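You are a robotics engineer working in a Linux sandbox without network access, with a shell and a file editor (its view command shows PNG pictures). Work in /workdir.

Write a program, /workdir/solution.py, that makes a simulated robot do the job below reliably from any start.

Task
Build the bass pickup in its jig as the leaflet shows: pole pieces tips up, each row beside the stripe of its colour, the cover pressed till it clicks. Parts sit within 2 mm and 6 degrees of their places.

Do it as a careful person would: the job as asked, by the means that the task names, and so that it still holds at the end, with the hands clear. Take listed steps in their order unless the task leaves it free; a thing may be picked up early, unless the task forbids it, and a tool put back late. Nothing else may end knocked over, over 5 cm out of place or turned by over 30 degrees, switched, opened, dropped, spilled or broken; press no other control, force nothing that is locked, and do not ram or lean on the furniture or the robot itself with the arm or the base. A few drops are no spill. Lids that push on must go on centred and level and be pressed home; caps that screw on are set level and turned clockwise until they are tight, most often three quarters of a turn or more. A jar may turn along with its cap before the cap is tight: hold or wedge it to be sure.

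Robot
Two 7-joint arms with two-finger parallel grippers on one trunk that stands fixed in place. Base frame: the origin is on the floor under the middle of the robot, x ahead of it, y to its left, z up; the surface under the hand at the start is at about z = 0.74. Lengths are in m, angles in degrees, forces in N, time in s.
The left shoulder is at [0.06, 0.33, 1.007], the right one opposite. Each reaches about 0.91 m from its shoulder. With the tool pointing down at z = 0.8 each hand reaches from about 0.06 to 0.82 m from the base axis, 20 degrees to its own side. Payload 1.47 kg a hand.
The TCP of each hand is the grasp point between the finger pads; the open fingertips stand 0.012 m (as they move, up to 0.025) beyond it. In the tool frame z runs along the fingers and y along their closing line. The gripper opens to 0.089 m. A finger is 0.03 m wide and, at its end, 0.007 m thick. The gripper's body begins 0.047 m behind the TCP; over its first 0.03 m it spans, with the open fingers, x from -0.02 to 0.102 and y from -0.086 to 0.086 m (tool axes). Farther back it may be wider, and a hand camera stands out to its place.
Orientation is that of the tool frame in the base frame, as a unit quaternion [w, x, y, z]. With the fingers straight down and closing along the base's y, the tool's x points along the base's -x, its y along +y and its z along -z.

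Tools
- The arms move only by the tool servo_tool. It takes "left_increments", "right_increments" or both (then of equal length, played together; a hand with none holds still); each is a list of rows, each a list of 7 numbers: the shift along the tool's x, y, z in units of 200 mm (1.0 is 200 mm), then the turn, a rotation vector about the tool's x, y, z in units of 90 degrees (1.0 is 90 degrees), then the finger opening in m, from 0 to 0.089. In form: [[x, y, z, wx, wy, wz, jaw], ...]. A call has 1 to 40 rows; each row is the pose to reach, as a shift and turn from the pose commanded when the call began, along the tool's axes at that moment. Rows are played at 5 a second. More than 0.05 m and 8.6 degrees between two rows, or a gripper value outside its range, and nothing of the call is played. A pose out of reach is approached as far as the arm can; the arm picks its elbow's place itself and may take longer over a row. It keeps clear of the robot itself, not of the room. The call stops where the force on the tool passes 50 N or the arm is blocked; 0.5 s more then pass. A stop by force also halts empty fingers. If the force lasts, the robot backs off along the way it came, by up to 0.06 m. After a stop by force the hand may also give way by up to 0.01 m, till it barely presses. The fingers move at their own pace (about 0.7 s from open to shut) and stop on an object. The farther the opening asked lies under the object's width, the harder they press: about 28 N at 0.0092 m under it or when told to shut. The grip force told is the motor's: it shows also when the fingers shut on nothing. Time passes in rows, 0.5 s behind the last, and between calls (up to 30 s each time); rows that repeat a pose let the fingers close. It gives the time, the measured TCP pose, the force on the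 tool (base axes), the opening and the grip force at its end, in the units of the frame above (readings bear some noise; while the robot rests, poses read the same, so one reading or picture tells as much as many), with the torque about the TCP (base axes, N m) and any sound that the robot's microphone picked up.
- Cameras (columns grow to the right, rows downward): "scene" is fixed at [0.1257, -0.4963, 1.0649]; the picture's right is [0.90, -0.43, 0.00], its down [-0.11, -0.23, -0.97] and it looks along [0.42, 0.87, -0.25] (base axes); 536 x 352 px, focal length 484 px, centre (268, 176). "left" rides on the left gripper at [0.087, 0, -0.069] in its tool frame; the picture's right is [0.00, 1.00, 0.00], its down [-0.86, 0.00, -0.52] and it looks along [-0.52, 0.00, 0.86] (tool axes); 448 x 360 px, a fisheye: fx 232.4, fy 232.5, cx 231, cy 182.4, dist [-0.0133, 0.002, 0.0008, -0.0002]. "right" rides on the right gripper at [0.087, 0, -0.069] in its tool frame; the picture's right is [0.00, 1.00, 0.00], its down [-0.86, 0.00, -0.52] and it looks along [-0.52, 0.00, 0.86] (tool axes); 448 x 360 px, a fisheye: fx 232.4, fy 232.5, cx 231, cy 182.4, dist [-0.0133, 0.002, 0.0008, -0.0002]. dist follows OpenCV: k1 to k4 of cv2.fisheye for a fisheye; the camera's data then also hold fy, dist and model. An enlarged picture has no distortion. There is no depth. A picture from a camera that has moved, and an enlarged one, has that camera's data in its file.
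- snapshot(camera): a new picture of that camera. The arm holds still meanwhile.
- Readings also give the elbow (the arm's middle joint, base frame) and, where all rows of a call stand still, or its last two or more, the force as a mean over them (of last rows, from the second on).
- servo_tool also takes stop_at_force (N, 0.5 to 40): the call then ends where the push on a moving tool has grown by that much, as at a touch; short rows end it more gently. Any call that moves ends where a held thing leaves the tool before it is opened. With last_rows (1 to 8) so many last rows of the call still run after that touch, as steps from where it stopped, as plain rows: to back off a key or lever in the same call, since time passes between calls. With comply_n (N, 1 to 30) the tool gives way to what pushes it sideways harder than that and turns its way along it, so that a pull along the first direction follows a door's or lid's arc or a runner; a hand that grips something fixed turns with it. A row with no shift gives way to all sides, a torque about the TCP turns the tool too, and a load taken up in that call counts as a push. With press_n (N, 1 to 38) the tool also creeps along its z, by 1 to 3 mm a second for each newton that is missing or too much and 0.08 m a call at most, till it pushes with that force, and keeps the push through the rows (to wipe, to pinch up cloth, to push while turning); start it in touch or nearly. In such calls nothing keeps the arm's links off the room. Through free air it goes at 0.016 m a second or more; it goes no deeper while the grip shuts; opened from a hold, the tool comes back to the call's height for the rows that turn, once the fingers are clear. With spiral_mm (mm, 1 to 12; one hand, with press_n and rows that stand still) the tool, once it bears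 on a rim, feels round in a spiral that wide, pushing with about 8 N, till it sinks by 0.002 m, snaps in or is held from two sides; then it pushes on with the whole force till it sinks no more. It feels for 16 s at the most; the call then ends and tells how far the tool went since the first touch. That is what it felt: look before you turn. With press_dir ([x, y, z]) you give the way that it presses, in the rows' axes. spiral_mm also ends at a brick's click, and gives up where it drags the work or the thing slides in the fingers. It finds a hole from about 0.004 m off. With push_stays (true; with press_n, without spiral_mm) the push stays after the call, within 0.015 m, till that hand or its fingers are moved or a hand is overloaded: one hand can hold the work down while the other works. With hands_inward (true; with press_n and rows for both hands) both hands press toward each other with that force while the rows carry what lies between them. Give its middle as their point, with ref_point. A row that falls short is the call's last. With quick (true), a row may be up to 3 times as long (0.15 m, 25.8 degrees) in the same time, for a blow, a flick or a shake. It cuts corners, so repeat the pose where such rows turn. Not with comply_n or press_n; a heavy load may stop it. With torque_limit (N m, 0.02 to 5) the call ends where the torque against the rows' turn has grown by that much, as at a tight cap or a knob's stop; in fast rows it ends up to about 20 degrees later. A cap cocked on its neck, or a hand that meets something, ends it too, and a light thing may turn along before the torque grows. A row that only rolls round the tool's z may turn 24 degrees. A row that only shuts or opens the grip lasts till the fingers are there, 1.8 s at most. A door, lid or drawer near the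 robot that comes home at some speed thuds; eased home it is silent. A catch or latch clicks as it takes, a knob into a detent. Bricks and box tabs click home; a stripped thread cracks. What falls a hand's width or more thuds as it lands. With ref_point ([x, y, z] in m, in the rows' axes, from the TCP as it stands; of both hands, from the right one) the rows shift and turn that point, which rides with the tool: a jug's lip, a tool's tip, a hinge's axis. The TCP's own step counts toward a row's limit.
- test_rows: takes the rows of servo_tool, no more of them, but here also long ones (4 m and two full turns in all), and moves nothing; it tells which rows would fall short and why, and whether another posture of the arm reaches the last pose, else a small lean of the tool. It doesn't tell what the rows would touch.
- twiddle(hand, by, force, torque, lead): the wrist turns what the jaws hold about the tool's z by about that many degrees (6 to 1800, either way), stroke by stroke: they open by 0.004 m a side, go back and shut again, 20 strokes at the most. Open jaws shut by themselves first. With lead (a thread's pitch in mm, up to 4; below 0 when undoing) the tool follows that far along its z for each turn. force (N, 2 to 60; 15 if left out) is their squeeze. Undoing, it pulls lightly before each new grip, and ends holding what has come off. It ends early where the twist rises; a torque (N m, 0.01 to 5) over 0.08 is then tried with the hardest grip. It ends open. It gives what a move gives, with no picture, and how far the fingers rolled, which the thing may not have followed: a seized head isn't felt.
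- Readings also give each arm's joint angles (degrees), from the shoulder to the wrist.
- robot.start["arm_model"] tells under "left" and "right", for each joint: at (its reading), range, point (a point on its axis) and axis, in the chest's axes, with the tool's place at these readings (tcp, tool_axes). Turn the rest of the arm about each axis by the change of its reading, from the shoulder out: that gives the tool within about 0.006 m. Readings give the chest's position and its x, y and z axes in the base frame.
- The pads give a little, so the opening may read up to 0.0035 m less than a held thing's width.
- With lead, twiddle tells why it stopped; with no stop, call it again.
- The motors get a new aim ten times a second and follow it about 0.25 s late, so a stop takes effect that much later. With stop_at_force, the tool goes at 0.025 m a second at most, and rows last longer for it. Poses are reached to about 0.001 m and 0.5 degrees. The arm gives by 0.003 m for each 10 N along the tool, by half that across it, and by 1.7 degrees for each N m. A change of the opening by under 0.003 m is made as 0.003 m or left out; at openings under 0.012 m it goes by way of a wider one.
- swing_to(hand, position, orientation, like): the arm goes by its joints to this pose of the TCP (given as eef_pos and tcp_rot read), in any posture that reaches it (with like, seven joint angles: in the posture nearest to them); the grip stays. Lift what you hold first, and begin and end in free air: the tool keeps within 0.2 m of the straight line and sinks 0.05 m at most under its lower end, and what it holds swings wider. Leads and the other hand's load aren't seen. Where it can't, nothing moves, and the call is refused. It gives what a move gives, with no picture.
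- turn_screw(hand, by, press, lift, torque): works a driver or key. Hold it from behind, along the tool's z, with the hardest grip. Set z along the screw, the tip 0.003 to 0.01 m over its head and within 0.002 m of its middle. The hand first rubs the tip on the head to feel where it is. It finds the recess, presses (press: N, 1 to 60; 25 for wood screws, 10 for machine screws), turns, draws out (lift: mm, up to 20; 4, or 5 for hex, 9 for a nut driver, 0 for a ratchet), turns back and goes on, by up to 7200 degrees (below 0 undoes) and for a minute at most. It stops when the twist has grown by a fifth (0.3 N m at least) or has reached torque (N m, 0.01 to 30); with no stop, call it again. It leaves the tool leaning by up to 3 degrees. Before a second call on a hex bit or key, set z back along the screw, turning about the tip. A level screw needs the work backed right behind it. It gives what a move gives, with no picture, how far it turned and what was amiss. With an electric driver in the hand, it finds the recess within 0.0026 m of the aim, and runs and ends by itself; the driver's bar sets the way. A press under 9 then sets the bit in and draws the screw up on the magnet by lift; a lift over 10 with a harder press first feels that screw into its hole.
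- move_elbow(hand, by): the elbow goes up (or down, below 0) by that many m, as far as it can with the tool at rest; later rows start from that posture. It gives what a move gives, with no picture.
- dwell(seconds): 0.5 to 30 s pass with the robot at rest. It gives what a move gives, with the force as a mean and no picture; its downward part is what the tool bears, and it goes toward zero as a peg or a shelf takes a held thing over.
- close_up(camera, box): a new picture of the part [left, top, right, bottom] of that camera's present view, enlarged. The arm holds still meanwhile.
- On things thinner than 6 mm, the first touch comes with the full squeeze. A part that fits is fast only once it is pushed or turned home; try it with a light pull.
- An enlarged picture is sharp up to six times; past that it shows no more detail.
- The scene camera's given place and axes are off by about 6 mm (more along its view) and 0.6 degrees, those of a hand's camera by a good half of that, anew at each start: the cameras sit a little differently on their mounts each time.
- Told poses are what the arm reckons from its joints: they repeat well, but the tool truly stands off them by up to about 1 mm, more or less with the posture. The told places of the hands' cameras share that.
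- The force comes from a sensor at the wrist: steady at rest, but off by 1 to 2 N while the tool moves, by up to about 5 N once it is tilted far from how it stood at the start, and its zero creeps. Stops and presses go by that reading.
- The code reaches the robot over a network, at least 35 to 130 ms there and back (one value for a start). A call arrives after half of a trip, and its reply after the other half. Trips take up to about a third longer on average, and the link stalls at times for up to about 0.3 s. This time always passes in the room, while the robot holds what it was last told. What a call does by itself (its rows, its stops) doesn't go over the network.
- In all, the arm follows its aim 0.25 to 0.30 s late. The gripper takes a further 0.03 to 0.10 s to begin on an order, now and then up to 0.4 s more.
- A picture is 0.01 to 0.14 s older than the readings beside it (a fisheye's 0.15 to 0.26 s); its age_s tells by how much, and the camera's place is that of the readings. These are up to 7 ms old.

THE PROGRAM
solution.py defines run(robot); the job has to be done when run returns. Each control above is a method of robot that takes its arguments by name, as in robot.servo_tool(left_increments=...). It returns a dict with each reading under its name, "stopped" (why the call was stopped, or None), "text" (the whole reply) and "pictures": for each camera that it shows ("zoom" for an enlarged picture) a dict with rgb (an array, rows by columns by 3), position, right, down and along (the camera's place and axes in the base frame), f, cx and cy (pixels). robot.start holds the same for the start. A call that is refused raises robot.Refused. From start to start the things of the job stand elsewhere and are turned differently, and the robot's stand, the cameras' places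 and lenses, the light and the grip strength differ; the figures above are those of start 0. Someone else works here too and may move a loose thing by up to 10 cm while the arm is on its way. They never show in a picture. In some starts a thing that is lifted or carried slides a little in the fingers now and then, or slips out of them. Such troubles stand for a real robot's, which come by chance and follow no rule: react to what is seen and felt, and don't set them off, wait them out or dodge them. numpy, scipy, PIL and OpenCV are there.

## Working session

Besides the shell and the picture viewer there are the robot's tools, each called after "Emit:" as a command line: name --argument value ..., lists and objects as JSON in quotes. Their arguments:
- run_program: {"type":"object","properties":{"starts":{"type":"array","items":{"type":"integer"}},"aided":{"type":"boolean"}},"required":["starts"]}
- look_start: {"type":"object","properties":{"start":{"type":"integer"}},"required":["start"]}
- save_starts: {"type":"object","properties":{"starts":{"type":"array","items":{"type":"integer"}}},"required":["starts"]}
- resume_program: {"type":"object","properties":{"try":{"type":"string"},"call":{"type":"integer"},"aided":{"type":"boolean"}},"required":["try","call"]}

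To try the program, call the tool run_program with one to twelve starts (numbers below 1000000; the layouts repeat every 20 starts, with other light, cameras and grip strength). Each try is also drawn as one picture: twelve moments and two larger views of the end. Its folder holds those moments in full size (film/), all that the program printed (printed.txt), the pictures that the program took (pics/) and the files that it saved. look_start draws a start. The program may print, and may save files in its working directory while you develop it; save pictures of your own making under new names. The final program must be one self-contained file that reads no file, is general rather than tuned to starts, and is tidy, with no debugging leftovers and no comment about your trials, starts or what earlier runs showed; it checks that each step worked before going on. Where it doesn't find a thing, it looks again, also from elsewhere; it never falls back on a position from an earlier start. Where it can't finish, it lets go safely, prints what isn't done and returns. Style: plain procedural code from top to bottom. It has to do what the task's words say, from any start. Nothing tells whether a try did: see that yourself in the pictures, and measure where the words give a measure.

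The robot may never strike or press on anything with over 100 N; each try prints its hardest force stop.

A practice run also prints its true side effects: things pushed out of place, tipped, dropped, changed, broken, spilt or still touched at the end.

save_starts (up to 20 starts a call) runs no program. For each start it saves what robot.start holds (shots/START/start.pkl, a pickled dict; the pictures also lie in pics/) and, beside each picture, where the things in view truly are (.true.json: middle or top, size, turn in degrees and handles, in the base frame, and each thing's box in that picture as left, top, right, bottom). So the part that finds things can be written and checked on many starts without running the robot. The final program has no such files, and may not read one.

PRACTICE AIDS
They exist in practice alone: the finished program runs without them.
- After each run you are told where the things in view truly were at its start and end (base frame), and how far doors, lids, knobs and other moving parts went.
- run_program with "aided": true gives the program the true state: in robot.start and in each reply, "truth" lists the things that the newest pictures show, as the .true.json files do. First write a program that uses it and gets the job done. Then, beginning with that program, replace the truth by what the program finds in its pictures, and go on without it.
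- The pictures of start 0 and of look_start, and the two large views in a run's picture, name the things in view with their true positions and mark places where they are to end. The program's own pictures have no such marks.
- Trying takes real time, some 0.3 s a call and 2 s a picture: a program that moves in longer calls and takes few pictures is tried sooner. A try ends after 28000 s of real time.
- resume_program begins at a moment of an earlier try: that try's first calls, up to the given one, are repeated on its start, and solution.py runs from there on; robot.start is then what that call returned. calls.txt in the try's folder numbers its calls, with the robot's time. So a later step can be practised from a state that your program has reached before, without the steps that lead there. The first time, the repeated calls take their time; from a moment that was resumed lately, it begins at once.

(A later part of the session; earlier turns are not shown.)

```bash
cd /workdir && cat src/p1.py
```

```text
"""Build the bass pickup in its jig: base plate, two coils, red poles, blue poles, cover.

Lengths are in metres and angles in degrees. A stance of a hand is
(x, y, z, yaw, pitch, lean); a frame is a 4 x 4 matrix; a part's frame lies in
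the middle of its top face, with x along its length.
"""
from itertools import product

import cv2
import numpy as np
from scipy.ndimage import gaussian_filter1d, map_coordinates
from scipy.optimize import least_squares
from scipy.spatial import KDTree
from scipy.spatial.transform import Rotation

# Sizes of the parts: length, width, height.
SIZE = {
    "plate": (0.094, 0.052, 0.003),
    "coil": (0.088, 0.0226, 0.014),
    "red": (0.0095, 0.0095, 0.0175),
    "blue": (0.0095, 0.0095, 0.0175),
    "cover": (0.093, 0.0515, 0.016),
}
POLES = ("red", "blue")
STEPS = ("base plate", "first coil", "second coil", *(f"{c} pole {n}" for c in POLES for n in range(1, 5)), "cover")
HOLES = (-0.0285, -0.0095, 0.0095, 0.0285)  # along a coil
ROW = {"red": -0.0118, "blue": 0.0118}  # across the jig
CAP, BEVEL = 0.005, 0.0007  # the coloured end of a pole, and the bevel of its edges
PIN = 0.008  # the pins on the base plate
FLANGE = 0.0013  # the dark top of a coil
BOARD = 0.0124  # the jig's stripes above the table
BED = 0.007  # the jig's bed above its stripes
CORK = (0.07, 0.03, 0.012)  # the block that the base plate waits on
SOCKET = 0.0055  # the floor of the magnet block's holes above the table
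# How far the fingertips reach under a part's top, the best first.
GRIP = {"plate": (0.006, 0.004, 0.002), "coil": (0.0045,), "cover": (0.009,), **dict.fromkeys(POLES, (0.007, 0.0028))}
# Heights of a part over its seat: where it comes to rest if it misses, under which it is in, and under which it sits.
LIP = {"plate": 0.002, "coil": 0.008, "cover": 0.014, **dict.fromkeys(POLES, 0.014)}
ENGAGED = {"plate": 0.0015, "coil": 0.006, "cover": 0.003, **dict.fromkeys(POLES, 0.009)}
SEATED = {"plate": 0.0006, "coil": 0.0015, "cover": 0.0015, **dict.fromkeys(POLES, 0.0015)}
JIG = [  # its pieces as boxes: the middle of the top, the size, the material
    ((0, 0, -0.0004), (0.156, 0.1, 0.012), "wood"), ((0, 0, BED), (0.094, 0.035, BED), "steel"),
    *(((0, y, 0), (0.11, 0.01, 0.001), colour) for colour, y in (("red", -0.042), ("blue", 0.042))),
    *(((x, 0, BED + 0.002), (0.006, 0.04, 0.009), "steel") for x in (-0.051, 0.051)),
    *(((x, y, BED + 0.002), (0.012, 0.005, 0.009), "steel") for x in (-0.036, 0.036) for y in (-0.0295, 0.0295)),
    *(((x, y, 0.001), (0.007, 0.007, 0.002), "steel") for x in (-0.069, 0.069) for y in (-0.039, 0.039)),
]
LEAFLET = (0.27, 22.0)  # its height, and how far it leans back
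PEDALS = 0.08  # the height of the pedals that stand beside the work

SIDE = {"left": 1, "right": -1}  # the left hand does the work: the jig is on its side, and beyond it is a wall
REST = {"left": (0.36, -0.05, 0.22), "right": (0.3, -0.03, 0.32)}  # from the table under the shoulder
LEFT, UP = np.eye(3)[1:]
MAP_LOW, MAP_SHAPE, CELL = np.array([0.1, -0.5]), (430, 630), 0.002
TABLE_BLUE = np.array([80.0, 96.0, 117.0])
FLANK = {"plate": "plate", "coil": "winding", "cover": "cover", **dict.fromkeys(POLES, "steel")}  # the sides' material
ALIKE = {"cover": "steel", "winding": "coil"}  # materials that can't be told apart
TINT = {"red": np.array([1.0, -1.0, 0.0]), "blue": np.array([-0.5, -0.5, 1.0])}

state = {}


class Failed(Exception):
    """A step could not be done."""


class Dropped(Exception):
    """The part is not between the fingers any more."""


# ---------------------------------------------------------------- geometry

def frame(position=(0, 0, 0), yaw=0.0, pitch=0.0, lean=0.0):
    f = np.eye(4)
    f[:3, 3], f[:3, :3] = position, Rotation.from_euler("ZXY", [yaw, lean, pitch], degrees=True).as_matrix()
    return f


def nudge(step):
    """The frame of a shift (m) and a turn (rotation vector, rad)."""
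    f = np.eye(4)
    f[:3, 3], f[:3, :3] = step[:3], cv2.Rodrigues(np.array(step[3:6], float))[0]
    return f


def apply(f, points):
    return np.asarray(points) @ f[:3, :3].T + f[:3, 3]


def between(a, b):
    """Frame b as seen from frame a."""
    return np.linalg.inv(a) @ b


def heading(f):
    return float(np.degrees(np.arctan2(f[1, 0], f[0, 0])))


def wrap(angle, period=360.0):
    return (angle + period / 2) % period - period / 2


def is_level(f):
    return f[2, 2] > 0.998


def stance_at(position=(0, 0, 0), yaw=0.0, pitch=0.0, lean=0.0):
    return np.array([*position, yaw, pitch, lean], float)


def stance_of(f, near_yaw):
    yaw, lean, pitch = Rotation.from_matrix(f[:3, :3]).as_euler("ZXY", degrees=True)
    return stance_at(f[:3, 3], near_yaw + wrap(yaw - near_yaw), wrap(pitch - 180), lean * (abs(lean) > 3))


def tool_frame(stance):
    return frame(stance[:3], stance[3], 180 + stance[4], stance[5])


def raised(stance, by):
    return stance + stance_at(by * UP)


def at_height(stance, z):
    return raised(stance, z - stance[2])


def fingertip(opening):
    """How far the fingertips stand beyond the TCP: the fingers swing on links."""
    return np.sqrt(0.055 ** 2 - (opening / 2 - 0.00895) ** 2) - 0.03


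def gripper_boxes(opening):
    """The hand as boxes (low corner, high corner) in the tool frame; the camera's box is the last."""
    pad, tip, boxes = opening / 2, fingertip(opening), []
    for half, outer, back, front in ((0.016, pad + 0.0073, -0.03, tip), (0.009, pad + 0.015, -0.03, tip - 0.007),
                                     (0.015, pad + 0.024, -0.08, tip - 0.036),
                                     (0.015, 0.058 + 0.35 * opening, -0.09, -0.04)):
        boxes += [((-half, pad, back), (half, outer, front)), ((-half, -outer, back), (half, -pad, front))]
    return np.array(boxes + [((-0.027, -0.052, -0.12), (0.027, 0.052, -0.046)),
                             ((-0.046, -0.054, -0.3), (0.046, 0.054, -0.12)),
                             ((-0.056, -0.025, -0.125), (-0.027, 0.025, -0.084)),
                             ((0.06, -0.016, -0.13), (0.113, 0.016, -0.066))])


def grid(half_length, half_width, spacing):
    """Points that fill a rectangle."""
    u, v = np.meshgrid(*(np.linspace(-h, h, int(2 * h / spacing) + 2) for h in (half_length, half_width)))
    return np.stack([u.ravel(), v.ravel(), np.zeros(u.size)], axis=1)


def middle_of(kind, f):
    return apply(f, [0, 0, -SIZE[kind][2] / 2])


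def corners(kind):
    length, width, height = SIZE[kind]
    return np.array(list(product((-length / 2, length / 2), (-width / 2, width / 2), (-height, 0))))


# ------------------------------------------------------------------ motion

def reading(name):
    return state["reply"][f"{state['hand']}_{name}"]


def tool():
    """The measured frame of the TCP."""
    w, x, y, z = reading("tcp_rot")
    f = frame(reading("eef_pos"))
    f[:3, :3] = Rotation.from_quat([x, y, z, w]).as_matrix()
    return f


def bearing(point):
    d = np.asarray(point[:2]) - state["shoulder"][:2]
    return float(np.degrees(np.arctan2(d[1], d[0])))


def wrist_roll(stance):
    """How far the hand is turned against the arm; the two arms mirror each other."""
    return SIDE[state["hand"]] * (stance[3] - bearing(stance))


def yaw_of_roll(point, roll):
    return bearing(point) + SIDE[state["hand"]] * roll


def wrist_yaw(point, yaw):
    """That winding of a yaw which lies in the wrist's range at the point."""
    middle = yaw_of_roll(point, 195)
    return middle + wrap(yaw - middle)


def in_reach(stance):
    """Whether the wrist's middle is near enough to the shoulder, and its roll clear of the stop."""
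    axis = tool_frame(stance)[:3, 2]
    d = stance[:3] - 0.247 * axis - state["shoulder"]
    span = np.hypot(d @ axis, np.linalg.norm(d - (d @ axis) * axis) - 0.076)
    return 0.17 < span < 0.625 and 30 < wrist_roll(stance) < 360


def arm_at(angles):
    """The tool's frame at these joint angles, the elbow's lean inward, and the arm's gap to the wall or the table."""
    arm, f, joints, axes = state["arm"], state["chest"], [], []
    for point, axis, turn in zip(arm["point"], arm["axis"], np.radians(angles - arm["at"])):
        step = nudge([0, 0, 0, *axis * turn])
        step[:3, 3] = point - step[:3, :3] @ point
        f = f @ step
        joints.append(apply(f, point))
        axes.append(f[:3, :3] @ axis)
    elbow, wrist = (joints[k] + 0.06 * axes[k] for k in (3, 5))
    gap = min(state["wall"] - max(elbow[1] + 0.085, wrist[1] + 0.055), joints[5][2] - state["table"] - 0.11)
    return f @ state["flange"], np.degrees(np.arcsin(SIDE[state["hand"]] * axes[3][2])), gap


def posture(stance):
    """Joint angles for the stance, leaning away from the wall as far as needed; None if there are none."""
    goal, turn = tool_frame(stance), SIDE[state["hand"]] * bearing(stance)
    low, high = state["arm"]["range"].T + [[8], [-8]]

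    def errors(angles):
        f, lean, gap = arm_at(angles)
        return np.array([*(f - goal)[:3].ravel() * 10, *0.01 * (angles - np.clip(angles, low, high)),
                         0.0002 * (lean - 15), 0.002 * max(lean - 45, 0), max(0.03 - gap, 0)])

    guess = np.array([70 - turn, 25, -70, 120, 10, 50, wrist_roll(stance) - 190])
    angles = least_squares(errors, guess, method="lm", x_scale=10, max_nfev=400).x
    f, _, gap = arm_at(angles)
    within = abs(angles - np.clip(angles, low, high)).max() < 2
    return angles if within and abs(f - goal).max() < 0.002 and gap > 0.008 else None


def use(hand):
    """From now on the motions are this hand's."""
    arm = {name: np.array(value) for name, value in state["robot"].start["arm_model"][hand].items()}
    state.update(hand=hand, arm=arm, flange=frame(arm["tcp"]), shoulder=apply(state["chest"], arm["point"][0]))
    state["flange"][:3, :3] = arm["tool_axes"].T
    state.update(command=tool(), stance=stance_of(tool(), yaw_of_roll(tool()[:3, 3], 195)), samples=np.ones(3),
                 jaw=min(reading("opening"), 0.089))


def set_up(robot):
    state.clear()
    state.update(robot=robot, reply=robot.start, chest=frame(robot.start["chest position"]), table=0.74,
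                 held=None, pad_middle=0.0, clicked=False, swaying=False, correction=np.eye(4),
                 things=[], built=[], leads=[], tried=[], cork=[], leaflet=None, tall=np.zeros((0, 3)),
                 lens=robot.start["pictures"]["left"],
                 map={name: np.zeros(MAP_SHAPE, bool) for name in ("table", "wood", "white", "beyond")})
    state["chest"][:3, :3] = np.array(robot.start["chest axes"]).T
    use("left")
    state["wall"] = state["shoulder"][1] + 0.16  # till it is seen, it is taken to be close by
    state["mount"] = between(tool(), told_camera(state["lens"]))


def check_grip():
    if state["held"] and reading("opening") < state["jaw"] + 0.0045:
        dbg('LOST', state['held'][0], reading('opening'), tool()[:3, 3])
        state["held"] = None
        state["leads"].append(tool()[:3, 3])
        raise Dropped("the part has slipped out")


def play(stances, **options):
    """One servo call through the stances. Returns whether it was stopped.

    Each move settles a little off at random, so the commanded pose is tracked
    as a running mean instead of being read from the last reply.
    """
    start, goal = state["command"], tool_frame(stances[-1])
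    rows = []
    for stance in stances:
        step = between(start, tool_frame(stance))
        turn = Rotation.from_matrix(step[:3, :3]).as_rotvec(degrees=True)
        shares = [1] if rows else np.linspace(0, 1, int(np.linalg.norm(turn) / 8) + 2)[1:]
        rows += [[float(v) for v in (*share * step[:3, 3] / 0.2, *share * turn / 90, state["jaw"])] for share in shares]
    reply = state["reply"] = state["robot"].servo_tool(**{f"{state['hand']}_increments": rows}, **options)
    now, state["stance"] = tool(), np.array(stances[-1], float)
    state["clicked"] |= any(word in str(reply.get("heard")) for word in ("snap", "click"))
    state["swaying"] = False
    state["wall"] -= 0.008 * ("blocked" in str(reply["stopped"]))
    if options and reply["stopped"]:
        goal[2, 3] = state["stance"][2] = now[2, 3]
        state["samples"][2] = 1
    miss = now[:3, 3] - goal[:3, 3]
    twist = Rotation.from_matrix(now[:3, :3] @ goal[:3, :3].T).as_rotvec()
    if np.linalg.norm(miss) > 0.003 or np.linalg.norm(twist) > 0.03:
        goal = now
        state.update(stance=stance_of(now, stances[-1][3]), samples=np.ones(3))
    elif not options and np.linalg.norm(goal[:3, 3] - start[:3, 3]) > 0.003:
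        state["samples"] = np.minimum(state["samples"] + 1, 8)
        goal[:3, 3] += miss / state["samples"]
        goal[:3, :3] = Rotation.from_rotvec(twist / state["samples"][0]).as_matrix() @ goal[:3, :3]
    state["command"] = goal
    check_grip()
    return bool(reply["stopped"])


def move(*stops, pace=0.035, settle=2, **options):
    """Go through the stops in straight lines. Returns whether the hand arrived."""
    stances, last = [], state["stance"]
    for stop in stops:
        d = np.asarray(stop, float) - last
        count = int(np.ceil(max(np.linalg.norm(d[:3]) / pace, np.linalg.norm(d[3:]) / 7.5, 1e-6)))
        stances += [last + d * k / count for k in range(1, count + 1)]
        last = stances[-1]
    while stances:
        batch, stances = stances[:18], stances[18:]
        if play(batch + batch[-1:] * (0 if stances else settle), **options):
            return False
    return bool(np.linalg.norm(tool()[:3, 3] - last[:3]) < 0.003)


def set_jaw(opening):
    opening = float(np.clip(opening, 0, 0.089))
    if abs(opening - state["jaw"]) > 0.001:
        state["jaw"] = opening
        play([state["stance"]] * 2)


def feel_down(z, force=4.0):
    """Sink to height z. Returns whether something was touched on the way."""
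    return not move(at_height(state["stance"], z), pace=0.004, settle=1, stop_at_force=force)


def extent(f, opening, direction):
    """How far the hand at the frame, with what it holds, reaches in the direction."""
    reach = (gripper_boxes(opening) * (direction @ f[:3, :3])).max(axis=1).sum(axis=1).max() + direction @ f[:3, 3]
    if state["held"]:
        kind, grip = state["held"]
        reach = max(reach, (apply(f @ grip, corners(kind)) @ direction).max())
    return reach


def clearance(f, opening, points):
    """The least gap between the hand at the frame and the wall or the points; below 0 where they overlap."""
    local, gap = apply(np.linalg.inv(f), points), min(state["wall"] - extent(f, opening, LEFT), 0.05)
    for low, high in gripper_boxes(opening):
        outside = np.maximum(low - local, local - high)
        outside = outside[outside.max(axis=1, initial=-1) < gap]
        gap = (np.linalg.norm(np.maximum(outside, 0), axis=1) + np.minimum(outside.max(axis=1), 0)).min(initial=gap)
    return float(gap)


def path_is_free(first, last):
    """Whether the joints can go straight between two postures, clear of the room and high over the table."""
    gaps = []
    for angles in np.linspace(first, last, 30):
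< truncated lines 349-518 >
        seen &= entry(apply(to_face, view["camera"][:3, 3]), apply(to_face, points), -half, half) > 1
    if view["held"] and behind_held:
        kind, grip = view["held"]
        to_part = np.linalg.inv(grip)
        half = np.array(SIZE[kind]) * (0.5, 0.5, 1) + margin
        seen &= entry(apply(to_part, eye), apply(to_part, local), -half, half * (1, 1, 0) + margin) > 1
    return seen


def plan_view(view, low, high, z, cell):
    """The picture laid out on the level z: points, colours and what is in sight; index [x, y]."""
    x, y = np.meshgrid(np.arange(low[0], high[0], cell), np.arange(low[1], high[1], cell), indexing="ij")
    points = np.stack([x, y, np.full_like(x, z)], axis=-1)
    pixels = project(view, points.reshape(-1, 3)).reshape(*x.shape, 2).astype(np.float32)
    rgb = cv2.remap(cv2.GaussianBlur(view["rgb"], (0, 0), 0.7), pixels[..., 0], pixels[..., 1], cv2.INTER_LINEAR)
    coarse = points[1::3, 1::3]
    seen = in_sight(view, coarse.reshape(-1, 3), 0.004).reshape(coarse.shape[:2]).astype(np.uint8)
    seen = cv2.erode(cv2.resize(seen, x.shape[::-1], interpolation=cv2.INTER_NEAREST), np.ones((3, 3)))
    return points, rgb, seen > 0


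def colours(rgb):
    """Masks of the materials, by hue and lightness as against the table."""
    r, g, b = np.moveaxis(np.log((np.maximum(rgb, 0) + 4) / (TABLE_BLUE + 4)), -1, 0)
    warm, cool = r - g, b - g
    red = (warm > 0.7) & (cool > -0.42) & (r > 0.1)
    copper = (warm > np.maximum(0.6, 0.3 - 0.4 * cool)) & ~red
    brass = (cool < -np.interp(warm, (0.26, 0.33, 0.36, 1.36), (0.45, 0.66, 0.66, 1.46))) & (warm > 0.1) & (g > -0.45)
    wood = (warm > 0.31) & (cool < -0.35) & ~brass & ~red
    grey = (warm > 0.02) & (warm < 0.31) & (cool > -0.45) & (cool < -0.04)
    dark = (g < 0.18) & (warm - cool > 0.17) & (r < 0.5) & ~red & ~brass & ~(wood & (warm < 0.5) & (g > -0.6))
    return {
        "table": (abs(warm) < 0.11) & (abs(cool) < 0.1) & (g > -0.8) & (g < 0.5),
        "wood": wood & ~copper & (g > -0.1),
        "white": grey & (g > 0.4),
        "steel": (warm > 0.08) & (warm < 0.45) & (cool > -0.35) & (warm - cool > 0.15) & (g > 0.1),
        "red": red,
        "blue": (cool > 0.05) & (cool - warm > np.interp(g, (-0.2, 0.2, 0.6), (0.35, 0.17, 0.08))),
        "plate": brass & ~copper,
        "cover": grey & (g > 0.1),
        "coil": dark,
        "winding": dark | copper,
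    }


def blobs(mask, points, cell):
    """The patches of a mask, each as its mask, middle, length, width and heading."""
    count, labels, stats, _ = cv2.connectedComponentsWithStats(mask.astype(np.uint8))
    for label in range(1, count):
        if stats[label, cv2.CC_STAT_AREA] * cell ** 2 < 2e-5:
            continue
        patch = labels == label
        middle, (length, width), angle = cv2.minAreaRect((points[patch][:, :2] * 1000).astype(np.float32))
        if length < width:
            length, width, angle = width, length, angle + 90
        yield patch, np.array(middle) / 1000, length / 1000 + cell, width / 1000 + cell, angle


# ------------------------------------------------------------ edge fitting

def ring(half_length, half_width, radius, spacing, middle=(0, 0), top=0.0, skirt=0.0, inward=False):
    """Rows of point, normal and skirt along a rounded rectangle.

    Where the side faces the camera, the edge that shows lies lower by the skirt.
    """
    a, b, rows = half_length - radius, half_width - radius, []
    for quarter, (sx, sy) in enumerate(((1, 1), (-1, 1), (-1, -1), (1, -1))):
        count = int(np.ceil(radius * np.pi / 2 / spacing))
        for angle in (quarter + (np.arange(count) + 0.5) / max(count, 1)) * np.pi / 2:
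            c, s = np.cos(angle), np.sin(angle)
            rows.append((sx * a + radius * c, sy * b + radius * s, c, s))
    for side in (-1, 1):
        rows += [(u, side * half_width, 0, side) for u in np.linspace(-a, a, int(2 * a / spacing) + 2)[1:-1]]
        rows += [(side * half_length, v, side, 0) for v in np.linspace(-b, b, int(2 * b / spacing) + 2)[1:-1]]
    sign = -1 if inward else 1
    return np.array([(u + middle[0], v + middle[1], top, sign * c, sign * s, 0, skirt) for u, v, c, s in rows])


def hole(u, v, radius, skirt):
    return ring(radius, radius, radius, 0.0014, (u, v), skirt=skirt, inward=True)


def outlines(kind, is_held=False):
    """The edges of a part in its frame, with the tint (if any) that marks their inner side."""
    if kind == "jig":
        return [(ring(0.055, 0.005, 0, 0.002, (0, side * 0.042)), TINT[colour])
                for colour, side in (("red", -1), ("blue", 1))]
    if kind == "hole":
        return [(ring(0.0052, 0.0052, 0.0052, 0.0005, skirt=FLANGE, inward=True), None)]
    a, b, height = SIZE[kind][0] / 2, SIZE[kind][1] / 2, SIZE[kind][2]
    if kind in POLES and is_held:
        rims = [ring(a, a, a, 0.0005, top=-depth) for depth in (CAP, height - BEVEL)]
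        return [(rims[0][rims[0][:, 3] < -0.5], TINT[kind]), (rims[1][rims[1][:, 3] < -0.5], None),
                (ring(a - BEVEL, a - BEVEL, a - BEVEL, 0.0005), None)]
    if kind in POLES:
        return [(ring(a, a, a, 0.0005, top=-BEVEL, skirt=CAP - BEVEL), TINT[kind])]
    if kind == "plate":
        return [(ring(a, b, 0.0045, 0.0015, top=-0.0003, skirt=height - 0.0006), np.array([0.0, 1.0, -1.0]))]
    if kind == "coil":
        rings = [ring(a, b, b, 0.002, skirt=FLANGE)] + [hole(u, 0, 0.0052, FLANGE) for u in HOLES]
        return [(np.vstack(rings + [hole(u, 0, 0.0024, FLANGE) for u in (-0.019, 0.019)]), None)]
    rings = [ring(a, b, 0.0045, 0.003, top=-0.0003, skirt=height - 0.0003)]
    return [(np.vstack(rings + [hole(u, v, 0.0054, 0) for u in HOLES for v in ROW.values()]), None)]


def edge_points(view, rows, f, is_held):
    """The visible ones of the edge rows: part-frame points, pixels, pixel normals, pixels a metre."""
    local, normals = rows[:, :3].copy(), rows[:, 3:6] @ f[:3, :3].T
    facing = ((view["camera"][:3, 3] - apply(f, local)) * normals).sum(1) > 0
    local[:, 2] -= rows[:, 6] * facing
    points = apply(f, local)
    pixels = project(view, points)
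    tangent = project(view, points + 1e-4 * np.cross(normals, f[:3, 2])) - pixels
    across = tangent[:, ::-1] * (1, -1) / np.linalg.norm(tangent, axis=1, keepdims=True)
    scale = ((project(view, points + 1e-4 * normals) - pixels) * across).sum(1) / 1e-4
    across *= np.sign(scale)[:, None]
    seen = in_sight(view, points, 0.0003 if is_held else 0.0015, not is_held)
    if is_held:  # beyond the fingers the edges are seen too flatly
        seen &= (points - view["tool"][:3, 3]) @ view["tool"][:3, 0] > -0.016
    return local[seen], pixels[seen], across[seen], abs(scale[seen])


def find_edges(view, kind, f, span, is_held=False):
    """Look up to span to both sides of each model edge for the edge in the picture."""
    found, sought = [], 0
    for rows, tint in outlines(kind, is_held):
        local, pixels, across, scale = edge_points(view, rows, f, is_held)
        if len(local) == 0:
            continue
        sought += len(local)
        half = max(span * np.median(scale), 1.5)
        steps = np.arange(-half - 3, half + 3, 0.33)
        along = across[:, ::-1] * (1, -1)
        profile = 0
        for shift in (-1.5, 0, 1.5):
            at = pixels[:, None] + steps[None, :, None] * across[:, None] + shift * along[:, None]
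            profile += np.stack([map_coordinates(view["rgb"][..., k], [at[..., 1], at[..., 0]], order=1,
                                                 mode="nearest") for k in range(3)], axis=-1) / 3
        slope = gaussian_filter1d(profile, 3, axis=1, order=1, mode="nearest") / 0.33
        strength = np.linalg.norm(slope, axis=-1) if tint is None else -slope @ tint
        peak = (strength[:, 1:-1] >= strength[:, :-2]) & (strength[:, 1:-1] > strength[:, 2:])
        merit = strength[:, 1:-1] * peak * (abs(steps[1:-1]) <= half) * (1 - 0.5 * (steps[1:-1] / half) ** 2)
        best, index = merit.argmax(1) + 1, np.arange(len(local))
        before, at_peak, after = (strength[index, best + k] for k in (-1, 0, 1))
        offset = steps[best] + 0.165 * (before - after) / np.minimum(before - 2 * at_peak + after, -1e-6)
        good = merit.max(1) > 1.5
        found.append(np.hstack([local, pixels + offset[:, None] * across, across, scale[:, None]])[good])
    return (np.vstack(found) if found else np.zeros((0, 8))), sought


def misfit(view, edges, f):
    """How far the model's edges lie outside those found, in metres."""
    return ((project(view, apply(f, edges[:, :3])) - edges[:, 3:5]) * edges[:, 5:7]).sum(1) / edges[:, 7]


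def coarse_fit(view, kind, f, reach, turn, axes=(0, 1, 5), is_held=False):
    """Try shifts along two of the part's axes and turns about one, and keep the strongest edges."""
    steps = [np.linspace(-reach, reach, 17)] * 2 + [np.radians(np.linspace(-turn, turn, 9 if turn else 1))]
    steps = np.stack(np.meshgrid(*steps, indexing="ij"), axis=-1).reshape(-1, 3)
    score = np.zeros(len(steps))
    for rows, tint in outlines(kind, is_held):
        local, pixels, across, scale = edge_points(view, rows, f, is_held)
        if len(local) == 0:
            continue
        image = cv2.GaussianBlur(view["rgb"], (0, 0), max(0.8, np.median(scale) * reach / 12))
        slope_y, slope_x = np.gradient(image, axis=(0, 1))
        rates = np.stack([project(view, apply(f @ nudge(1e-4 * np.eye(6)[k]), local)) - pixels
                          for k in axes]) / 1e-4
        at = np.rint(pixels + np.tensordot(steps, rates, 1)).astype(int)
        u, v = at[..., 0].clip(0, image.shape[1] - 1), at[..., 1].clip(0, image.shape[0] - 1)
        slope = slope_x[v, u] * across[:, :1] + slope_y[v, u] * across[:, 1:]
        strength = np.linalg.norm(slope, axis=-1) if tint is None else np.maximum(-slope @ tint, 0)
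        score += np.sqrt(strength).sum(1)
    return f @ nudge(steps[score.argmax()] @ np.eye(6)[list(axes)])


def fit(views, kind, f, rise=1e-5, lean=0.01, is_held=False, spans=(0.0012, 0.0006, 0.0004)):
    """Fit a part's frame to its edges; rise and lean tell how unsure its height and level are.

    Returns the frame and the share of the visible edges that were found in place.
    """
    doubt = np.array([0.005, 0.005, rise, *np.radians([lean, lean, 0.01 if kind in (*POLES, "hole") else 5]), 0.00015])
    step, share = np.zeros(7), 0.0
    for span in spans:
        found = [find_edges(view, kind, f @ nudge(step), span, is_held) for view in views]
        if sum(len(edges) for edges, _ in found) < 15:
            return f, 0.0

        def misfits(s):
            return np.concatenate([misfit(view, edges, f @ nudge(s)) + s[6] for view, (edges, _) in zip(views, found)])

        for _ in range(5):
            errors = misfits(step)
            rates = np.stack([misfits(step + 1e-5 * unit) - errors for unit in np.eye(7)], axis=1) / 1e-5
            weights = 1 / (1 + (errors / (span / 3)) ** 2) ** 2 / 0.0003 ** 2
            step -= np.linalg.solve(rates.T @ (rates * weights[:, None]) + np.diag(doubt ** -2),
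                                    rates.T @ (errors * weights) + step / doubt ** 2)
        near = np.maximum(0.0003, 0.8 / np.concatenate([edges[:, 7] for edges, _ in found]))
        share = (abs(misfits(step)) < near).sum() / sum(sought for _, sought in found)
    return f @ nudge(step), float(share)


# ------------------------------------------------------ the jig and the cameras

def spot_jig(view):
    """A red and a blue stripe side by side: the jig's frame has the blue one at +y."""
    z, cell = state["table"] + BOARD, 0.0015
    points, rgb, seen = plan_view(view, (0.1, -0.5), (0.95, 0.8), z, cell)
    masks = colours(rgb)
    stripes = {colour: [blob[1:] for blob in blobs(masks[colour] & seen, points, cell)
                        if 0.095 < blob[2] < 0.125 and blob[3] < 0.02] for colour in POLES}
    for red, _, _, red_angle in stripes["red"]:
        for blue, _, _, blue_angle in stripes["blue"]:
            across = np.degrees(np.arctan2(*(blue - red)[::-1]))
            if abs(np.linalg.norm(blue - red) - 0.084) < 0.007 and abs(wrap(red_angle - blue_angle, 180)) < 6 \
                    and abs(wrap(across - 90 - red_angle, 180)) < 10:
                return frame([*(red + blue) / 2, z], across - 90 + wrap(red_angle - across + 90, 180))
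    return None


def stance_facing(point, yaw, height, back):
    """A stance with the TCP that high over the point and that far from it, away from the camera."""
    position = np.asarray(point) + apply(frame(yaw=yaw), [back, 0, height])
    return stance_at(position, wrist_yaw(position, yaw))


def find_jig():
    for x, y in ((0.52, 0.22), (0.6, 0.15), (0.42, 0.15), (0.6, 0.33), (0.42, 0.33), (0.52, -0.05)):
        if travel(stance_facing((x - 0.04, y, state["table"]), 90, 0.27, -0.03)):
            jig = spot_jig(look(frame([x, y, state["table"]]), 0.19, 0.17))
            if jig is not None:
                return jig
    raise Failed("the jig was not found")


def calibrate(jig):
    """Find how the camera sits on its mount, and the jig's frame, from views of the stripes."""
    state["wall"], guesses = max(state["wall"], jig[1, 3] + 0.3), []
    for yaw, height, back, aside in ((270, 0.1, 0.04, 0), (180, 0.12, 0.05, 0), (90, 0.13, 0.02, -0.07),
                                     (90, 0.13, 0.07, 0), (90, 0.11, 0, 0.04), (90, 0.06, 0.03, 0)):
        if not travel(stance_facing(jig[:3, 3] + (aside, 0, 0), yaw, height, back)):
            continue
        view = look(jig, 0.072, 0.062)
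        guess, share = fit([view], "jig", coarse_fit(view, "jig", jig, 0.016, 4), rise=0.01, lean=1,
                           spans=(0.007, 0.005, 0.003, 0.0015, 0.0006))
        if share > 0.8:
            guesses.append((view, find_edges(view, "jig", guess, 0.0006)[0], 1 if yaw == 90 else 0.25))
    if len(guesses) < 4:
        raise Failed("the jig's stripes could not be measured")

    def placed(s):
        return jig @ nudge([*s[6:9], 0, 0, s[9]])

    def misfits(s, level):
        errors = [weight * (misfit(dict(view, camera=view["told"] @ nudge(s)), edges, placed(s)) + s[10])
                  for view, edges, weight in guesses]
        felt = [] if level is None else np.full(200, placed(s)[2, 3] - level)
        return np.concatenate(errors + [s[:3] * 0.15, s[3:6] * 0.06, felt]) * 1000

    s = least_squares(misfits, np.zeros(11), x_scale=0.001, args=(None,)).x
    level = placed(s)[2, 3] + press(placed(s) @ frame([0, 0, BED]), give=0.012)
    dbg('calib z', placed(s)[2, 3] * 1000, 'felt', level * 1000)
    s = least_squares(misfits, s, x_scale=0.001, args=(level,)).x
    if np.median(abs(misfits(s, level))) > 0.4:
        raise Failed("the views of the jig do not agree")
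    state.update(correction=nudge(s), jig=placed(s), table=level - BOARD)
    dbg('jig', state['jig'][:3, 3] * 1000, round(heading(state['jig']), 2), 'corr', s[:3] * 1000, np.degrees(s[3:6]), 'med', np.median(abs(misfits(s, level))).round(3), len(guesses))
```

```bash
cd /workdir && sed -n 345,522p src/p1.py
```

```text
def path_is_free(first, last):
    """Whether the joints can go straight between two postures, clear of the room and high over the table."""
    gaps = []
    for angles in np.linspace(first, last, 30):
        f, _, gap = arm_at(angles)
        gaps.append([gap, clearance(f, state["jaw"], state["tall"]),
                     -extent(f, state["jaw"], -UP) - state["table"] - 0.038])
    return bool((np.min(gaps, axis=0) > np.min([gaps[0], gaps[-1], [0.015] * 3], axis=0) - 0.004).all())


def swing(stance, angles, is_retreat=False):
    """Go to the stance by the joints, and back if something is in the way.

    Returns whether the hand arrived; None if the robot knows no such way.
    """
    goal, before = tool_frame(stance), (state["stance"], np.array(reading("joint angles")))
    x, y, z, w = Rotation.from_matrix(goal[:3, :3]).as_quat().tolist()
    try:
        reply = state["robot"].swing_to(hand=state["hand"], position=[float(v) for v in stance[:3]],
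                                        orientation=[w, x, y, z], like=angles.tolist())
    except state["robot"].Refused:
        return None
    state.update(reply=reply, swaying=True, command=goal, stance=np.array(stance, float), samples=np.full(3, 3.0))
    dbg(*off_plan(angles)) if off_plan(angles) else None
    state["wall"] -= 0.008 * ("blocked" in str(reply["stopped"]))
    if not reply["stopped"] and np.linalg.norm(tool()[:3, 3] - stance[:3]) < 0.003:
        check_grip()
        return True
    state.update(command=tool(), stance=stance_of(tool(), stance[3]), samples=np.ones(3))
    check_grip()
    dbg('NOT ARRIVED', stance, tool()[:3, 3], reading('wrist_force'))
    if not is_retreat:
        swing(*before, is_retreat=True)
    return False


def hub(stance):
    """A stance in the free air before the shoulder, with the wrist rolled as at the given one."""
    place = state["shoulder"] + (0.37, -0.15 * SIDE[state["hand"]], 0)
    place[2] = max(stance[2], state["table"] + 0.12)
    return stance_at(place, yaw_of_roll(place, np.clip(wrist_roll(stance), 45, 340)))


def plan(route):
    """A posture for each stance of the route, with a free path to it; None if there is none."""
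    postures = [np.array(reading("joint angles"))]
    for stance in route:
        angles = posture(stance)
        if angles is None:
            return None
        turned_over = np.array([wrap(angles[0] + 180), -angles[1], wrap(angles[2] + 180), *angles[3:]])
        choices = [angles] + [turned_over] * int(postures[-1][1] < 0 and abs(turned_over[[0, 2]]).max() < 160)
        choices.sort(key=lambda choice: abs(choice - postures[-1]).max())
        postures.append(next((choice for choice in choices if path_is_free(postures[-1], choice)), None))
        if postures[-1] is None:
            return None
    return postures[1:]


def shift(stance):
    """A short way through free air; by the joints if it can be, as that keeps the elbow off the wall."""
    postures = np.linalg.norm(stance[:3] - state["stance"][:3]) > 0.02 and plan([stance])
    arrived = swing(stance, postures[0]) if postures else None
    return move(stance) if arrived is None else arrived


def travel(stance):
    """Rise clear of the table's things and swing to the stance, if need be by a way round."""
    height = -extent(tool(), state["jaw"], -UP) - state["table"]
    if height < 0.055:
        shift(raised(state["stance"], 0.065 - height))
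    start = state["stance"]
    halfway = raised((start + stance) / 2, 0.01)
    for stops in ([], [halfway], [hub(stance)], [hub(start)], [hub(start), hub(stance)]):
        postures = plan(stops + [stance])
        dbg('route', len(stops) + 1, stance, 'J', np.round(postures[-1])) if postures and (VERBOSE or stops) else None
        if postures:
            arrived = next((result for result in map(swing, stops + [stance], postures) if not result), True)
            if arrived is not None:
                return arrived
    dbg('NO ROUTE', stance)
    return False


def rest():
    """Take the hand out of the other's way."""
    place = np.array([*state["shoulder"][:2], state["table"]]) + REST[state["hand"]]
    if not travel(stance_at(place, yaw_of_roll(place, np.clip(wrist_roll(state["stance"]), 45, 340)))):
        raise Failed(f"the {state['hand']} arm could not be moved out of the way")


def press(top, force=3.0, opening=0.0, give=0.004):
    """Bring the fingertips down on a level top. Returns how far above it they stopped."""
    level = top[2, 3] + fingertip(opening)
    above = stance_at([*top[:2, 3], level + give + 0.006], 90 + wrap(heading(top) - 90, 180))
    if state["stance"][2] < above[2] - 0.002:
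        move(at_height(state["stance"], above[2]), settle=0)
    set_jaw(opening)
    if not shift(above):
        raise Failed("the hand could not get over the jig")
    feel_down(level - give - force * 0.0005, force)
    height = tool()[2, 3] - level
    if not move(above, settle=0):
        move(above, settle=0)
    return float(height)


# ---------------------------------------------------------------- pictures

def told_camera(picture):
    f = frame(picture["position"])
    axes = np.stack([picture["right"], picture["down"], picture["along"]], axis=1)
    f[:3, :3] = Rotation.from_matrix(axes).as_matrix()
    return f


def as_view(picture):
    """A picture with its corrected camera frame and with the table's colour made standard."""
    rgb = picture["rgb"].astype(np.float32)
    r, g, b = rgb[::3, ::3].reshape(-1, 3).T
    bluish = (g > 1.06 * r) & (g < 1.45 * r) & (b > 1.05 * g) & (b < 1.4 * g) & (g > 25)
    if bluish.mean() > 0.1:
        state["gain"] = TABLE_BLUE / np.median(np.stack([r, g, b], 1)[bluish], axis=0)
    told = told_camera(picture)
    return dict(picture, rgb=rgb * np.float32(state.get("gain", 1)), told=told, camera=told @ state["correction"],
                tool=tool(), opening=reading("opening"), held=state["held"])


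def project(view, points):
    """Columns and rows of base-frame points; whole numbers are the pixels' middles."""
    x, y, z = ((points - view["camera"][:3, 3]) @ view["camera"][:3, :3]).T
    if view.get("model") == "fisheye":
        r = np.maximum(np.hypot(x, y), 1e-9)
        angle = np.arctan2(r, z)
        scale = angle * (1 + sum(k * angle ** (2 * i + 2) for i, k in enumerate(view["dist"]))) / r
    else:
        scale = 1 / np.maximum(z, 1e-3)
    return np.stack([view["cx"] + view["f"] * x * scale,
                     view["cy"] + view.get("fy", view["f"]) * y * scale], axis=-1) - 0.5


def look(f, half_length, half_width):
    """An enlarged picture of the hand's camera that takes in a rectangle around the frame."""
    if state["swaying"]:
        state.update(reply=state["robot"].dwell(seconds=0.8), swaying=False)
    rows, columns = state["lens"]["rgb"].shape[:2]
    camera = tool() @ state["mount"] @ state["correction"]
    pixels = project(dict(state["lens"], camera=camera), apply(f, grid(half_length, half_width, half_width)))
    low = np.clip(np.floor(pixels.min(0)), 0, [columns - 30, rows - 30])
    high = np.clip(np.ceil(pixels.max(0)) + 1, low + 30, [columns, rows])
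    reply = state["robot"].close_up(camera="left", box=[int(v) for v in (*low, *high)])
    return as_view(reply["pictures"]["zoom"])


def entry(eye, points, low, high):
    """At which share of their length the sight lines from the eye to the points enter the box; 9 if they don't."""
    d = points - eye
    d = np.where(abs(d) < 1e-9, 1e-9, d)
    a, b = (np.array(low) - eye) / d, (np.array(high) - eye) / d
    enter, leave = np.minimum(a, b).max(-1), np.maximum(a, b).min(-1)
    return np.where((enter < leave) & (leave > 0), enter, 9)


def in_sight(view, points, margin=0.002, behind_held=True):
    """Which points are in the picture and not hidden by the gripper, what it holds or the leaflet."""
    pixels = project(view, points)
    seen = (pixels > 2).all(-1) & (pixels < np.array(view["rgb"].shape[1::-1]) - 3).all(-1)
    to_tool = np.linalg.inv(view["tool"])
    eye, local = apply(to_tool, view["camera"][:3, 3]), apply(to_tool, points)
    for low, high in gripper_boxes(view["opening"])[:-1]:
        seen &= entry(eye, local, low - margin, high + margin) > 1
    if state["leaflet"]:
        face, half = state["leaflet"]
        to_face = np.linalg.inv(face)
        seen &= entry(apply(to_face, view["camera"][:3, 3]), apply(to_face, points), -half, half) > 1
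    if view["held"] and behind_held:
        kind, grip = view["held"]
        to_part = np.linalg.inv(grip)
```

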